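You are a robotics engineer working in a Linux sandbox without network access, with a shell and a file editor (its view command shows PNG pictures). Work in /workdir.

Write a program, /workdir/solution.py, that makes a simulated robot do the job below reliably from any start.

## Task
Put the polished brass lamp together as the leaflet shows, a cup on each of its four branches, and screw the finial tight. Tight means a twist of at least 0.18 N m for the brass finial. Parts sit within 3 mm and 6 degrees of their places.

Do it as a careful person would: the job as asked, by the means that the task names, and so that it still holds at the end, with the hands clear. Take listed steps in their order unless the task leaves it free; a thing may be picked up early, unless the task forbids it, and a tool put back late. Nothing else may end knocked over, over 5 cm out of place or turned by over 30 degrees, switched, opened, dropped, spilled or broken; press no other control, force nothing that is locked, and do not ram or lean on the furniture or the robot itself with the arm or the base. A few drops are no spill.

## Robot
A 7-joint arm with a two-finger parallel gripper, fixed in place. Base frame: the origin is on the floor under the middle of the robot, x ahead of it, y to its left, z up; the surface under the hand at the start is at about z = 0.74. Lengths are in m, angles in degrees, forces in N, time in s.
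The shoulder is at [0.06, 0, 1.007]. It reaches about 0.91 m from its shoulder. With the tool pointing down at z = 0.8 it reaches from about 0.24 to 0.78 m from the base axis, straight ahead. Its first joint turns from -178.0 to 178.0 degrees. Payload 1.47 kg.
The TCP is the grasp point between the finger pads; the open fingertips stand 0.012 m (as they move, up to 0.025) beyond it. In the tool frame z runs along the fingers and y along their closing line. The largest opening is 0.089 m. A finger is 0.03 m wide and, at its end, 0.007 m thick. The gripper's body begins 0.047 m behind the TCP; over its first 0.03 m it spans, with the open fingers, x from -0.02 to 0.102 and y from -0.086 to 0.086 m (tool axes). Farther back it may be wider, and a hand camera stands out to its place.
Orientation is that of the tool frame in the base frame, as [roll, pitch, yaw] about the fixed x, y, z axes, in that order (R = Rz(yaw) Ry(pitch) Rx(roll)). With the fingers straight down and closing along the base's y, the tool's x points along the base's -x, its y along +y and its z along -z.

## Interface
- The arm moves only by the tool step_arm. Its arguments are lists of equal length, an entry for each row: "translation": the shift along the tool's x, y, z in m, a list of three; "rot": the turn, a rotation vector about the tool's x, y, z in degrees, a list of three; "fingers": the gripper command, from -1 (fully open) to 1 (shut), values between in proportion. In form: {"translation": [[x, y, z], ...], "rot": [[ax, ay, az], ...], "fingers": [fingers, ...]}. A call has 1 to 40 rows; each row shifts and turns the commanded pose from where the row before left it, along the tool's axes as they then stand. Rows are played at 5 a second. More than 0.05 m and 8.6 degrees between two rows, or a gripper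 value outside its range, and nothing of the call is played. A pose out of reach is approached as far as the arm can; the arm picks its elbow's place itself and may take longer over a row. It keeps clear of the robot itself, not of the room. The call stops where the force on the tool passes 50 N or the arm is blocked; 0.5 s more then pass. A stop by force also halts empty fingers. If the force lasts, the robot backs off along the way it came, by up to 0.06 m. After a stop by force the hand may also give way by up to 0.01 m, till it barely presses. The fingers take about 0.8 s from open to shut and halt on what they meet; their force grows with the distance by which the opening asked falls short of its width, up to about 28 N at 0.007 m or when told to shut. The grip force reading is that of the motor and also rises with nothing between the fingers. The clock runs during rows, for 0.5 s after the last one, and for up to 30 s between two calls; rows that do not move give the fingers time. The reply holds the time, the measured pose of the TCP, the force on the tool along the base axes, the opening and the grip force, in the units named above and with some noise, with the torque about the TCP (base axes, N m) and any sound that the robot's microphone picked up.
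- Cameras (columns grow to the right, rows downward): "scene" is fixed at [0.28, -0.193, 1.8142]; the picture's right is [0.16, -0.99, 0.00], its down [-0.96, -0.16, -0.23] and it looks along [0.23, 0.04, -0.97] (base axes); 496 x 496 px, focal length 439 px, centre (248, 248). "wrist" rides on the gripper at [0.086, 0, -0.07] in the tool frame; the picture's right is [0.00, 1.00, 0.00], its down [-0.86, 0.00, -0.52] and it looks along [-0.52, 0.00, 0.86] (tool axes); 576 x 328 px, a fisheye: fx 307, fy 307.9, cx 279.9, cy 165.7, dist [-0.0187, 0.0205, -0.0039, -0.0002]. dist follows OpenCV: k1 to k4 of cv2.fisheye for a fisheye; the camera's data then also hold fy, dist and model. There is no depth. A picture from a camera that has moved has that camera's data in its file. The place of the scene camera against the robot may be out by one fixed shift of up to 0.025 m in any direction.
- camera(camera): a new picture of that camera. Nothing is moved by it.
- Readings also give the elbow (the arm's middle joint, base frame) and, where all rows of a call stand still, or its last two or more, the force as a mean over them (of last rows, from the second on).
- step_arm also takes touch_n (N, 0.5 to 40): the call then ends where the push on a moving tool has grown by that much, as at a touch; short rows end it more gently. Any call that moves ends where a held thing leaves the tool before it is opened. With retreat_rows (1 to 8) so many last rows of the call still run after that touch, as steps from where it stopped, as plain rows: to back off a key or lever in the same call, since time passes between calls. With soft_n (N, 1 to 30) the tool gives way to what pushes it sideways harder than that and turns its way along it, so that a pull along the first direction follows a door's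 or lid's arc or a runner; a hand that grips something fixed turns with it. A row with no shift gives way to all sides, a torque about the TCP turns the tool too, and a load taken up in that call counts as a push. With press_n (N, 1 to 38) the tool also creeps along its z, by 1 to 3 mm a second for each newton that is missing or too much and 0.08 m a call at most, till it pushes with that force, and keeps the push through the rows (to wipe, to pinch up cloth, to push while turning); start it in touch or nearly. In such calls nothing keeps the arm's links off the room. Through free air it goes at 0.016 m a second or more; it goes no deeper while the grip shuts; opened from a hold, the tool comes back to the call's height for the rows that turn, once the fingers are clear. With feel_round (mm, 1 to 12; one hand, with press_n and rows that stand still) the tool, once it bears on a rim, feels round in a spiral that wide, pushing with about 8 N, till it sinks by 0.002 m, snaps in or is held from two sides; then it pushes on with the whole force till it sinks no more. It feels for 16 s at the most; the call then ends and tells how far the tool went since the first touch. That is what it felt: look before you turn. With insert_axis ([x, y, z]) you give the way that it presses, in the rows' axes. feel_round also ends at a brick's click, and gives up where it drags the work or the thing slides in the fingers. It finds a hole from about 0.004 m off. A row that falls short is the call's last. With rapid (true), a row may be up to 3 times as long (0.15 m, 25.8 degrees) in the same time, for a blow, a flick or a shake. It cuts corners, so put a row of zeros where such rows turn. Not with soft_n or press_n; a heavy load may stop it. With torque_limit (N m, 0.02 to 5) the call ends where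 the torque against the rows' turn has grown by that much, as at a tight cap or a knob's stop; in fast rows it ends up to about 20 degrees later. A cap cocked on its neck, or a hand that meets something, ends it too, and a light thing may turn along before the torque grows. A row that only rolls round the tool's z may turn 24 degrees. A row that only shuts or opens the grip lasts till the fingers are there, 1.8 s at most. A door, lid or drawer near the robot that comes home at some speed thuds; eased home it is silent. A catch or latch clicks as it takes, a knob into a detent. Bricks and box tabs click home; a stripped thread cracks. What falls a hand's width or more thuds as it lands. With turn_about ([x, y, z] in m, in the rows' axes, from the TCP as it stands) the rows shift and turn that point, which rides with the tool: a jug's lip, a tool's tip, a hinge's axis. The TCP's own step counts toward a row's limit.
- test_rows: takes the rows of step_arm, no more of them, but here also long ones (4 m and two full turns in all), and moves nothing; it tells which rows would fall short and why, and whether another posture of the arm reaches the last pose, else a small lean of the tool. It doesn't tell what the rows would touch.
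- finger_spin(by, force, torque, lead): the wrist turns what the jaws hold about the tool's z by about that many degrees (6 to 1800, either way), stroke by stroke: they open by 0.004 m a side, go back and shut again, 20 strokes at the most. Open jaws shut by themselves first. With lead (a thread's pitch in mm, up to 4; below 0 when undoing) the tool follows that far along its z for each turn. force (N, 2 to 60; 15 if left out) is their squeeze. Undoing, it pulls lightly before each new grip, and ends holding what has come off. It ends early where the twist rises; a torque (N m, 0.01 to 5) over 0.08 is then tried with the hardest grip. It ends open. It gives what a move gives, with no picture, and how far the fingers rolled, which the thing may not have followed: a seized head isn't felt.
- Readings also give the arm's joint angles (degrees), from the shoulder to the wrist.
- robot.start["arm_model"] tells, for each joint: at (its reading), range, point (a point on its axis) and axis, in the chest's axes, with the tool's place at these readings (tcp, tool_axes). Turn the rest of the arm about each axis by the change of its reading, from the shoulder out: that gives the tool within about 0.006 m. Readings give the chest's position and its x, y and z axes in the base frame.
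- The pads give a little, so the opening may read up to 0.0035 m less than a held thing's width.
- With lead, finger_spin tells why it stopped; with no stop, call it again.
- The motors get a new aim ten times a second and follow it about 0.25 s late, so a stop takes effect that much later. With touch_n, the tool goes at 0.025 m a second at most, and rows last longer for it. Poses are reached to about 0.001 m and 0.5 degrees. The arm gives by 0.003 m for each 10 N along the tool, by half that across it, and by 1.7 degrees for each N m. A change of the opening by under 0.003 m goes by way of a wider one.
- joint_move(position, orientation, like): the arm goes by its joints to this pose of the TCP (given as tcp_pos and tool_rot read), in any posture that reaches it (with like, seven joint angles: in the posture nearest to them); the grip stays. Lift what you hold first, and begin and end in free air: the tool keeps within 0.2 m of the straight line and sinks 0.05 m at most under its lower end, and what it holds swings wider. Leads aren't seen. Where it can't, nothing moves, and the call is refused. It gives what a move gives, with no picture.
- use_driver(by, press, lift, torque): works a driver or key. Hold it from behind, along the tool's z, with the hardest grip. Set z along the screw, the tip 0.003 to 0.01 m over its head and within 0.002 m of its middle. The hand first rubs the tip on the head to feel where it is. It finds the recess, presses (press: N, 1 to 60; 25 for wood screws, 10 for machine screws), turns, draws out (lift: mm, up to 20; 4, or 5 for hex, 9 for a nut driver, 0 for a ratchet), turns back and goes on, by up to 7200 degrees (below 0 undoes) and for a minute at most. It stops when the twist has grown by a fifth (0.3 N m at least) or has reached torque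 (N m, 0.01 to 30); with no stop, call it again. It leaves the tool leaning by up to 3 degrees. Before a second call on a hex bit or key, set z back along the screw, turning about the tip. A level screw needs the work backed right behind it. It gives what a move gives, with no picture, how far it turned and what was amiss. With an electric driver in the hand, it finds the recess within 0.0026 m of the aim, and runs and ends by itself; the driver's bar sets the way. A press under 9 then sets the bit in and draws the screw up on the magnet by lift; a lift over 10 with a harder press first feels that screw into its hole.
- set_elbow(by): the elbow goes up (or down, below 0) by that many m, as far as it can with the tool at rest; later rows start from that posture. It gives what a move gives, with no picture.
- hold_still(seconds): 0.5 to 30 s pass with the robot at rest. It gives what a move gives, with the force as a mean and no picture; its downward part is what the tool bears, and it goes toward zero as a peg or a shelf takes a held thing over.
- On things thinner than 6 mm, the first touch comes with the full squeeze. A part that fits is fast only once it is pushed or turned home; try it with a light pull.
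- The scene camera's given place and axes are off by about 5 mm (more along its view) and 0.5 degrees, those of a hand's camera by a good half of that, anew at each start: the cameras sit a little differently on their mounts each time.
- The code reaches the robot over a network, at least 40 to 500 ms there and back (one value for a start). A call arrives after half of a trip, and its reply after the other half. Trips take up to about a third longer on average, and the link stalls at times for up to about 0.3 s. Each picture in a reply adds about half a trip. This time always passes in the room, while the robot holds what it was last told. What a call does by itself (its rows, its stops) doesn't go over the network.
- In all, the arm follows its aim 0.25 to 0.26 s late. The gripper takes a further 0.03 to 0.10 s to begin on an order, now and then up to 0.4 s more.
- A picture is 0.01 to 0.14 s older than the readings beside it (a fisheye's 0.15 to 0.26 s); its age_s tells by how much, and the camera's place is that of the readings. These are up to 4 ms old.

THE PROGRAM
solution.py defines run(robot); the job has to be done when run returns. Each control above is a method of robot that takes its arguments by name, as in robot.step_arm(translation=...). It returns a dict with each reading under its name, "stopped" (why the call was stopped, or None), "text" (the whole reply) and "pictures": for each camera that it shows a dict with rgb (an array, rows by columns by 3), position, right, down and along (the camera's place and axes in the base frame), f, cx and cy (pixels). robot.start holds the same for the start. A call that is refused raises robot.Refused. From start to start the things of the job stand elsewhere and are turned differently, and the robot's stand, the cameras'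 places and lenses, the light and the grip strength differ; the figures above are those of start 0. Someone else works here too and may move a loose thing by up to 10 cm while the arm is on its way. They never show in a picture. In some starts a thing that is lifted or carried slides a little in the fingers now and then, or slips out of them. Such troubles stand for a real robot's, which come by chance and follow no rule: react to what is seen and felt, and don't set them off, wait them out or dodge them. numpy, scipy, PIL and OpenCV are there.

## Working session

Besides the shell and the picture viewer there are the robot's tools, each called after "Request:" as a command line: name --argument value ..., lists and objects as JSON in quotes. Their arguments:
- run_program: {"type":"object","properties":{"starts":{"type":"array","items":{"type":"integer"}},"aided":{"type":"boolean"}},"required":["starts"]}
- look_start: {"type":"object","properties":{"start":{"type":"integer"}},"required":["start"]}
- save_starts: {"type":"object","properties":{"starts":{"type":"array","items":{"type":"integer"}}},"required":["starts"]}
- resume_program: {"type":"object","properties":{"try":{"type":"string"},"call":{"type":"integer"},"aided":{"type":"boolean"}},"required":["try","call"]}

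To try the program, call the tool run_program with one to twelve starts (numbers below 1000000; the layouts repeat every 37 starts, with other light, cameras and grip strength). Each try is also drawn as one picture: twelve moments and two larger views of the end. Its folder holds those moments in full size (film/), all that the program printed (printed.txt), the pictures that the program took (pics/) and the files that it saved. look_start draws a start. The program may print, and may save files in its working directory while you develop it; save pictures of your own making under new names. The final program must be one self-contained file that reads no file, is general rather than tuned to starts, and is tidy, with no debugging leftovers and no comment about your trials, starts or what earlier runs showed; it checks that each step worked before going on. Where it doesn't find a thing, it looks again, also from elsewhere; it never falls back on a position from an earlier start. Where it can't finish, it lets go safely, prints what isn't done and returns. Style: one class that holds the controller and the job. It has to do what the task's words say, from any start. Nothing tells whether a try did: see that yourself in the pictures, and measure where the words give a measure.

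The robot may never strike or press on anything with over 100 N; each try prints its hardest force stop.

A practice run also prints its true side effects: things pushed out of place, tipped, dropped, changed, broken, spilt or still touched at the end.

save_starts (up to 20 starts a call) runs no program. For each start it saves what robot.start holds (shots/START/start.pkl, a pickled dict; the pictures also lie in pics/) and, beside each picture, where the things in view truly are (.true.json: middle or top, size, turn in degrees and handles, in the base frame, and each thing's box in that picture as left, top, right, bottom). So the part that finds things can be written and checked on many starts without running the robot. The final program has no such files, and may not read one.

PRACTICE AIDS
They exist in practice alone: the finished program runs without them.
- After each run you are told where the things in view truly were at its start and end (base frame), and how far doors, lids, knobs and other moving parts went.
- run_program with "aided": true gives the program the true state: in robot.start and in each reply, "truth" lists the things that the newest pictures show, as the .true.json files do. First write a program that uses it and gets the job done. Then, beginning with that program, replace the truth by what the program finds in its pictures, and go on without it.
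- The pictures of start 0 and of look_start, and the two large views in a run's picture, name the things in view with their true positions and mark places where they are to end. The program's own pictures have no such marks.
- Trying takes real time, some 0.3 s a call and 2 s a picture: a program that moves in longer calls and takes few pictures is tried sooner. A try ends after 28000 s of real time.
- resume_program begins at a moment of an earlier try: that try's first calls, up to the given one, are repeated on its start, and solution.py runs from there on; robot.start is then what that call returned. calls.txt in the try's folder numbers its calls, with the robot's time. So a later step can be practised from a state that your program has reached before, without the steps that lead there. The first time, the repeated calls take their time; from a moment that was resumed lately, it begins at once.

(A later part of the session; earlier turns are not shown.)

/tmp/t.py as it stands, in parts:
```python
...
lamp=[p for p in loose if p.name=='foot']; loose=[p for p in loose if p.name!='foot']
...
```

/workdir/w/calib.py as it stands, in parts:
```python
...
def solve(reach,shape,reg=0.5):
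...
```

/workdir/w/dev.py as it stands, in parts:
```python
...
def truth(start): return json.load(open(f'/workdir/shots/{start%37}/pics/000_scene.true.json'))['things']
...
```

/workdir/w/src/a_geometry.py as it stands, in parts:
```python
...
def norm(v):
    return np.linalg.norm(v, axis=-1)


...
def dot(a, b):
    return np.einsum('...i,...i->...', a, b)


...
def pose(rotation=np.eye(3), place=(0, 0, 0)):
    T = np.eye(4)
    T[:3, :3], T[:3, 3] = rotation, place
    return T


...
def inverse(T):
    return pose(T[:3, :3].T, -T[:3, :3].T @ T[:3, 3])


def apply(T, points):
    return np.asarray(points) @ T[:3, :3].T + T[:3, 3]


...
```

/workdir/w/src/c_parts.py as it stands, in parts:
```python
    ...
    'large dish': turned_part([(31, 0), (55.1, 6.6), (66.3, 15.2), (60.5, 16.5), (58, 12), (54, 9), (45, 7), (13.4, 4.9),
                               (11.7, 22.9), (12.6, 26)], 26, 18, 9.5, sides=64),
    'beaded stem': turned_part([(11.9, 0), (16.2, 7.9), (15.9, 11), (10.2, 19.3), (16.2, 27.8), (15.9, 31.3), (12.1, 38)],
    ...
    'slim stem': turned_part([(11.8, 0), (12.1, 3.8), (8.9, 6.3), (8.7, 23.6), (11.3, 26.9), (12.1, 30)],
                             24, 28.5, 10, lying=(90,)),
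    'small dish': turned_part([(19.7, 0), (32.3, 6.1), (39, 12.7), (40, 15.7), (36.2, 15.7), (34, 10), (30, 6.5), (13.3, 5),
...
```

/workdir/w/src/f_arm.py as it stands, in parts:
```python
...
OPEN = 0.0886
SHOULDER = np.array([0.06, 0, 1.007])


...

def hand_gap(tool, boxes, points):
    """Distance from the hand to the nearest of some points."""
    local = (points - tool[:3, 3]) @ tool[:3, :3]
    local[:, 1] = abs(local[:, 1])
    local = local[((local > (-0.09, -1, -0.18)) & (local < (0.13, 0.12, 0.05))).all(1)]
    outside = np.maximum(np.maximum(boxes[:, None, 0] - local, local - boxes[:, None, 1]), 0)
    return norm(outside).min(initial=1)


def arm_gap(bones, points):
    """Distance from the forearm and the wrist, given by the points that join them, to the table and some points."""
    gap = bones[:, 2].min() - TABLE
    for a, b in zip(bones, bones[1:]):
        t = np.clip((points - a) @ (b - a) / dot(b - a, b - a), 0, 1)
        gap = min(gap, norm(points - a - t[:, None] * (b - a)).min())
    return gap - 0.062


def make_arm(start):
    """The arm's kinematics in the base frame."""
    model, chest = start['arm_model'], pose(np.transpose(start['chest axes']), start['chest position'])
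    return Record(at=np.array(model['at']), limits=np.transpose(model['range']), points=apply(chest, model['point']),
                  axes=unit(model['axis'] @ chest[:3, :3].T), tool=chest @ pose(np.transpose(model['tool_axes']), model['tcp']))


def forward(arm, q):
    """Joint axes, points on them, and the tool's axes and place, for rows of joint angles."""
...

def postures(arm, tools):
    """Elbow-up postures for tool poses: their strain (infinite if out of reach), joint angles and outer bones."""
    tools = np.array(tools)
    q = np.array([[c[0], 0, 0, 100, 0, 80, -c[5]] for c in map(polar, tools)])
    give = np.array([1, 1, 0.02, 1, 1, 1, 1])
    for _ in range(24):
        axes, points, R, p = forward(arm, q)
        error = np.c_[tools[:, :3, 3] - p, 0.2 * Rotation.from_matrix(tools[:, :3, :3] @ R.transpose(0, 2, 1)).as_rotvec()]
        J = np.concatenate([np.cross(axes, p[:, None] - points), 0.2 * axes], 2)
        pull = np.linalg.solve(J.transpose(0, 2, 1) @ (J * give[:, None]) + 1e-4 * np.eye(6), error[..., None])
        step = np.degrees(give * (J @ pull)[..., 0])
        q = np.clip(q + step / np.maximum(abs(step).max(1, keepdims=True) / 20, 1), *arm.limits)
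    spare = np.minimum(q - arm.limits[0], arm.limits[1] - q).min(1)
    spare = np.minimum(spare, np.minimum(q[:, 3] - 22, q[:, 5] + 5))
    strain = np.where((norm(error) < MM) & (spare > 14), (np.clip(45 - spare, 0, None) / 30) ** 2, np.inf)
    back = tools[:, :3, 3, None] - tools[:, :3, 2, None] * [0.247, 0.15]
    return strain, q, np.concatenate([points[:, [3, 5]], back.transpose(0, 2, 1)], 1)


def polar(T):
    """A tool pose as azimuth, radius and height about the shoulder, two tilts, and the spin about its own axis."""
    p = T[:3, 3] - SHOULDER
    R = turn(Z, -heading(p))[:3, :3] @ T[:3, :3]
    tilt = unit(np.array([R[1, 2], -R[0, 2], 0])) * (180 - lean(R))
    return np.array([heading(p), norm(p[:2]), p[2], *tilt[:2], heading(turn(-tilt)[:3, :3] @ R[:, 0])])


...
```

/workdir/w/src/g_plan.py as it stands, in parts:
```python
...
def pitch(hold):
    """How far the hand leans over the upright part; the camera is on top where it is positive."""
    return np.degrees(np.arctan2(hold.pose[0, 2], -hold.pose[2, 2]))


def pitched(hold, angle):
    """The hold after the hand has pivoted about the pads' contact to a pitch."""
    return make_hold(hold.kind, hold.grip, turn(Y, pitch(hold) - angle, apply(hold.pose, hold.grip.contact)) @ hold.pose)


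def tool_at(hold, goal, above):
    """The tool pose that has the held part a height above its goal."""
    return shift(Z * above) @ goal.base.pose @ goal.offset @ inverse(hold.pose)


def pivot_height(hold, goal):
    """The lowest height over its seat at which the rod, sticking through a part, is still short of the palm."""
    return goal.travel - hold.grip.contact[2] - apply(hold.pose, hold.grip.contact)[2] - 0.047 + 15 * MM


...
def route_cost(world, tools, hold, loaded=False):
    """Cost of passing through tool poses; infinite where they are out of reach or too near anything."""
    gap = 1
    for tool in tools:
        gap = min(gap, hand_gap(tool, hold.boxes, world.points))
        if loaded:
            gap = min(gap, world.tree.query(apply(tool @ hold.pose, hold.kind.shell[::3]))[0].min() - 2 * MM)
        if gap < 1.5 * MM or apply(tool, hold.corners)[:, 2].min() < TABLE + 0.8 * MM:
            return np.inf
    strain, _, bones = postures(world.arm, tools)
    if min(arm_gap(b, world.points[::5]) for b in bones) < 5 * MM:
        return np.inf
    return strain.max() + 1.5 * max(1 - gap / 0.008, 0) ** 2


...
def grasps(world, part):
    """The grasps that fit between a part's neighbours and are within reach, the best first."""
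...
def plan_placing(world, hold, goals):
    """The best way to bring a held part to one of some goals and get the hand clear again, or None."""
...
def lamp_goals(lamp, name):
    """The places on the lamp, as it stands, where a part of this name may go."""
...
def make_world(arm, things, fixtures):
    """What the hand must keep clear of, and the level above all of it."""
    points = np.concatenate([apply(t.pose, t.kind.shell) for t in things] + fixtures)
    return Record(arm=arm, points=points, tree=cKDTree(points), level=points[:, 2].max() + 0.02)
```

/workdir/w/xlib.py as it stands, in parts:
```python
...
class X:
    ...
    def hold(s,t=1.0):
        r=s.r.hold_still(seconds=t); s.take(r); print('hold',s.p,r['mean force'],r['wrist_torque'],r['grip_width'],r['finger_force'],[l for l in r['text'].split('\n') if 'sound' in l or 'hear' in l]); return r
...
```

```bash
cd /workdir; cat > /tmp/t2.py <<'E'
exec(open('/tmp/t.py').read().split("pr=cProfile")[0])
for name in STEPS[:11]:
    part=[p for p in loose if p.name==name][0]; loose=[p for p in loose if p is not part]; w=make_world(arm,lamp+loose,[]); goals=lamp_goals(lamp,name)
    G=grasps(w,part); g=G[0]
    print(name,len(G),round(g.cost,2),round(pitch(g.hold)),g.hold.pose[:3,3],goals[0].travel,pivot_height(g.hold,goals[0]))
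    pl=plan_placing(w,g.hold,goals); goal=pl.goal if pl else goals[0]
    last=pl.last if pl else pitched(g.hold,-40)
    seat=tool_at(last,goal,0); loc=apply(inverse(seat),w.points); loc[:,1]=abs(loc[:,1]); b=g.hold.boxes
    d=norm(np.maximum(np.maximum(b[:,None,0]-loc,loc-b[:,None,1]),0)).min(1)
    print('    ',pl and (round(pl.cost,2),round(pl.least,2)),round(pitch(last)),polar(seat).round(2),(d*1e3).round())
    part.pose=goal.base.pose@goal.offset; part.goal=goal; lamp.append(part)
print([(t['centre'],round(norm(np.array(t['centre'][:2])-[.06,0]),3)) for t in truth(2) if t['name']=='oil cup'])
E
OMP_NUM_THREADS=1 OPENBLAS_NUM_THREADS=1 python /tmp/t2.py | cut -c1-250
```

```text
vase stem 206 0.3 -10 [ 0.0038 -0.      0.0309] 0.211 0.14775578888116542
     (np.float64(1.42), np.float64(0.72)) -40 [ -0.04   0.48  -0.2   34.63  20.02 -59.96] [ 4. 18. 18. 10.  8.  3. 54.]
collar 169 0.17 0 [0.     0.     0.0225] 0.16499999999999998 0.11048321587570772
     (np.float64(0.84), np.float64(0.72)) -40 [ -0.37   0.48  -0.17  34.51  20.22 -59.63] [14. 22. 25. 13. 11.  6. 57.]
large dish 247 0.03 0 [0.     0.     0.0333] 0.149 0.0836943528502029
     None -40 [  1.18   0.48  -0.14 -19.28  35.04  28.82] [ 1. 11. 10. 14. 11.  6. 49.]
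beaded stem 243 0.01 0 [0.     0.     0.0415] 0.123 0.04953849449521111
     (np.float64(0.76), np.float64(0.68)) -40 [  1.27   0.48  -0.11 -27.65  28.91  43.73] [12. 14. 13. 12. 10. 14. 56.]
branch ring 187 0.01 0 [0.     0.     0.0228] 0.08499999999999999 0.03017185161222264
     (np.float64(0.76), np.float64(0.68)) -40 [  1.29   0.48  -0.09 -27.64  28.92  43.71] [14. 25. 25. 12. 15. 28. 56.]
branch 36 0.11 4 [-0.0273  0.      0.0308] 0.0181 -0.046579097447163154
     (np.float64(0.03), np.float64(0.03)) 4 [ 1.81  0.52 -0.05  0.91 -3.89 13.19] [ 8. 23. 18. 15. 26. 39. 62.]
branch 39 0.29 -6 [-0.0239 -0.      0.0353] 0.0181 -0.046579097447163126
     (np.float64(0.15), np.float64(0.15)) -6 [ -4.63   0.49  -0.05   5.65   2.02 -70.37] [10. 26. 24. 26. 34. 47. 72.]
branch 29 0.12 4 [-0.0273  0.      0.0308] 0.0181 -0.046579097447163154
     (np.float64(0.2), np.float64(0.2)) 4 [ 5.81  0.47 -0.05  3.95  0.64 99.19] [ 8. 23. 18. 15. 26. 39. 62.]
branch 22 0.57 0 [0.     0.0779 0.0254] 0.0181 -0.03933832245537492
     (np.float64(0.22), np.float64(0.22)) 0 [ -3.     0.38  -0.06  -0.     0.   108.  ] [44. 45. 48. 30. 38. 60. 70.]
slim stem 104 0.25 -10 [0.0049 0.     0.0429] 0.06494999999999998 -0.010422416434400724
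     None -40 [  1.71   0.48  -0.05 -38.31  11.5   73.29] [ 0.  1.  6. 26. 42. 60. 32.]
small dish 114 1.05 0 [0.     0.     0.0328] 0.03494999999999998 -0.029874055994266097
     (np.float64(0.0), np.float64(0.0)) 0 [ 0.6   0.47 -0.02  0.   -0.   -0.6 ] [ 8. 10. 18. 40. 60. 73. 56.]
[([0.368, -0.382, 0.754], np.float64(0.491)), ([0.489, -0.573, 0.754], np.float64(0.716)), ([0.715, -0.547, 0.754], np.float64(0.853)), ([0.283, -0.431, 0.754], np.float64(0.485))]
```

```bash
cd /workdir; python - <<'E'
s=open('w/src/c_parts.py').read()
s=s.replace("26, 18, 9.5","26, 19, 7.5").replace("24, 28.5, 10","24, 28.5, 7.5")
open('w/src/c_parts.py','w').write(s)
s=open('w/src/f_arm.py').read()
a=s.index("def postures"); b=s.index("def polar")
s=s[:a]+'''def postures(arm, tools):
    """Elbow-up postures for tool poses: their strain (infinite if out of reach), joint angles and outer bones."""
    tools = np.array(tools)
    q = np.array([[c[0], 20, 0, 100, 0, 60, -c[5]] for c in map(polar, tools)])
    give = np.array([1, 1, 0.02, 1, 1, 1, 1])
    for _ in range(24):
        axes, points, R, p = forward(arm, q)
        twist = Rotation.from_matrix(tools[:, :3, :3] @ R.transpose(0, 2, 1)).as_rotvec()
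        error = np.c_[tools[:, :3, 3] - p, 0.2 * twist]
        if norm(error).max() < MM:
            break
        J = np.concatenate([np.cross(axes, p[:, None] - points), 0.2 * axes], 2)
        pull = np.linalg.solve(J.transpose(0, 2, 1) @ (J * give[:, None]) + 1e-4 * np.eye(6), error[..., None])
        step = np.degrees(give * (J @ pull)[..., 0])
        q = np.clip(q + step / np.maximum(abs(step).max(1, keepdims=True) / 25, 1), *arm.limits)
    spare = np.minimum(q - EASY_RANGE[0], EASY_RANGE[1] - q).min(1)
    strain = (np.clip(30 - spare, 0, None) / 30) ** 2 + 0.5 * np.exp(-(q[:, 5] / 20) ** 2)
    back = tools[:, :3, 3, None] - tools[:, :3, 2, None] * [0.247, 0.15]
    return (np.where((norm(error) < MM) & (spare > 0), strain, np.inf), q,
            np.concatenate([points[:, [3, 5]], back.transpose(0, 2, 1)], 1))


'''+s[b:]
s=s.replace("SHOULDER = np.array([0.06, 0, 1.007])","SHOULDER = np.array([0.06, 0, 1.007])\nEASY_RANGE = np.array([[-160, -105, -90, 36, -120, -60, -160], [160, 110, 90, 178, 120, 160, 160]])")
s=s.replace("< 0.63:","< 0.632:")
open('w/src/f_arm.py','w').write(s)
E
sed -i 's/    G=grasps(w,part); g=G\[0\]; pl=.*/    g=plan_transfer(w,part,goals); G=[]; pl=plan_placing(w,g.hold,goals); goal=pl.goal/' /tmp/t.py
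OMP_NUM_THREADS=1 OPENBLAS_NUM_THREADS=1 python /tmp/t.py | cut -c1-150
```

```text
vase stem 0 1.58 -10 pl 1.42 0.72 -40 [ -0.04   0.48  -0.2   34.63  20.02 -59.96] [ 4. 18. 18. 10.  8.  3. 54.]
collar 0 0.95 0 pl 0.84 0.72 -40 [ -0.37   0.48  -0.17  34.51  20.22 -59.63] [14. 22. 25. 13. 11.  6. 57.]
large dish 0 1.24 0 pl 1.2 0.72 -40 [ -0.55   0.48  -0.14  34.45  20.33 -59.45] [ 3. 11. 11. 15. 13.  8. 59.]
beaded stem 0 0.76 0 pl 0.75 0.68 -40 [  1.27   0.48  -0.11 -27.65  28.91  43.73] [12. 14. 13. 12. 10. 14. 56.]
branch ring 0 0.82 0 pl 0.74 0.68 -40 [  1.29   0.48  -0.09 -27.64  28.92  43.71] [14. 25. 25. 12. 15. 28. 56.]
branch 0 0.27 4 pl 0.03 0.03 4 [ 1.81  0.52 -0.05  0.91 -3.89 13.19] [ 8. 23. 18. 15. 26. 39. 62.]
branch 0 0.36 4 pl 0.15 0.14 4 [ -4.37   0.49  -0.05  -3.77  -1.33 -70.63] [ 8. 23. 18. 15. 26. 39. 62.]
branch 0 0.46 4 pl 0.2 0.2 4 [ 5.81  0.47 -0.05  3.95  0.64 99.19] [ 8. 23. 18. 15. 26. 39. 62.]
branch 0 1.13 0 pl 0.22 0.22 0 [ -3.     0.38  -0.06  -0.     0.   108.  ] [44. 45. 48. 30. 38. 60. 70.]
slim stem 0 1.01 -10 pl 0.48 0.04 -10 [ 0.69  0.48 -0.04 -2.47  9.69 14.31] [ 4. 10.  8. 23. 43. 56. 44.]
small dish 0 0.77 0 pl 0.0 0.0 0 [ 0.6   0.47 -0.02  0.   -0.   -0.6 ] [ 8. 10. 18. 40. 60. 73. 56.]
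         2142572 function calls (2128829 primitive calls) in 31.260 seconds

   Ordered by: cumulative time
   List reduced from 159 to 12 due to restriction <12>

   ncalls  tottime  percall  cumtime  percall filename:lineno(function)
        4    0.008    0.002   31.260    7.815 /workdir/w/src/g_plan.py:131(plan_transfer)
    10834   10.332    0.001   17.912    0.002 /workdir/w/src/f_arm.py:36(hand_gap)
       16    0.029    0.002   17.362    1.085 /workdir/w/src/g_plan.py:101(plan_placing)
      366    1.129    0.003   14.811    0.040 /workdir/w/src/g_plan.py:49(route_cost)
        4    0.085    0.021   13.118    3.279 /workdir/w/src/g_plan.py:84(grasps)
   112423    7.965    0.000    7.965    0.000 {method 'reduce' of 'numpy.ufunc' objects}
    44866    0.151    0.000    6.006    0.000 /workdir/w/src/a_geometry.py:23(norm)
19098/5355    0.019    0.000    4.802    0.001 {built-in method builtins.min}
     4947    0.019    0.000    4.792    0.001 /workdir/w/src/g_plan.py:59(<genexpr>)
     4581    2.843    0.001    4.773    0.001 /workdir/w/src/f_arm.py:45(arm_gap)
      386    0.619    0.002    4.538    0.012 /workdir/w/src/f_arm.py:72(postures)


[([0.368, -0.382, 0.754], np.float64(0.491)), ([0.489, -0.573, 0.754], np.float64(0.716)), ([0.715, -0.547, 0.754], np.float64(0.853)), ([0.283, -0.43
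```

```bash
cd /workdir; python - <<'E'
s=open('w/src/f_arm.py').read()
a=s.index("def hand_gap"); b=s.index("def make_arm")
s=s[:a]+'''def hand_gap(tool, boxes, points):
    """Distance from the hand to the nearest of some points."""
    x, y, z = tool[:3, :3].T @ points.T - (tool[:3, 3] @ tool[:3, :3])[:, None]
    y = abs(y)
    near = (x > -0.075) & (x < 0.12) & (y < 0.105) & (z > -0.165) & (z < 0.04)
    low, high = boxes.transpose(1, 2, 0)[..., None]
    squares = sum((np.clip(c[near], a, b) - c[near]) ** 2 for c, a, b in zip((x, y, z), low, high))
    return np.sqrt(squares.min(initial=1))


def arm_gap(bones, tree):
    """Distance from the forearm and the wrist, given by the points that join them, to the table and to a point tree."""
    points = np.linspace(bones[:, :-1], bones[:, 1:], 8).reshape(-1, 3)
    return min(points[:, 2].min() - TABLE, tree.query(points, distance_upper_bound=0.08)[0].min()) - 0.062


'''+s[b:]
s=s.replace("[160, 110, 90, 178,","[160, 110, 90, 200,")
open('w/src/f_arm.py','w').write(s)
s=open('w/src/a_geometry.py').read()
s=s.replace("return np.linalg.norm(v, axis=-1)","return np.sqrt(dot(v, v))")
open('w/src/a_geometry.py','w').write(s)
s=open('w/src/g_plan.py').read()
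s=s.replace("min(arm_gap(b, world.points[::5]) for b in bones)","arm_gap(bones, world.tree)").replace("hold.kind.shell[::3]))[0].min()","hold.kind.shell[::3]), distance_upper_bound=0.02)[0].min()")
open('w/src/g_plan.py','w').write(s)
E
export OMP_NUM_THREADS=1 OPENBLAS_NUM_THREADS=1; (python w/feas.py $(seq 0 2 36) > /tmp/f1 2>&1 &) ; (python w/feas.py $(seq 1 2 36) > /tmp/f2 2>&1 &); sleep 100; cat /tmp/f1 /tmp/f2
```

```text
0 22s vase stem r0.37 g42 t10/10 c1.7; branch ring r0.58 g57 t10/10 c1.5; branch r0.74 g7 t10/14 c0.8; branch r0.81 g7 t20/16 c0.7;
2 22s vase stem r0.36 g42 t10/10 c1.6; branch r0.64 g21 t10/86 c2.3; branch r0.68 g7 t10/14 c0.8; branch r0.82 g21 t11/10 c1.0; cup r0.75 g46 t10/10 c0.3; FAIL cup
4 29s vase stem r0.47 g42 t0/0 c1.6; branch r0.79 g7 t10/6 c0.8; [branch r0.82 4->4 g21 t20 c1.4] FAIL small dish cup r0.83 g46 t20/20 c0.6;
1 20s branch r0.57 g21 t10/110 c3.3; branch r0.62 g7 t10/14 c0.8;
3 25s vase stem r0.34 g42 t10/10 c1.6; branch r0.42 g12 t28/68 c3.4; branch r0.68 g7 t10/14 c0.9; small dish r0.37 g26 t10/10 c1.5; FAIL cup
5 20s vase stem r0.34 g42 t10/10 c1.6;
7 24s vase stem r0.52 g42 t0/0 c1.5; branch r0.86 g21 t35/55 c3.2; [branch r0.80 4->4 g7 t20 c0.8] small dish r0.42 g26 t10/10 c1.3;
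```

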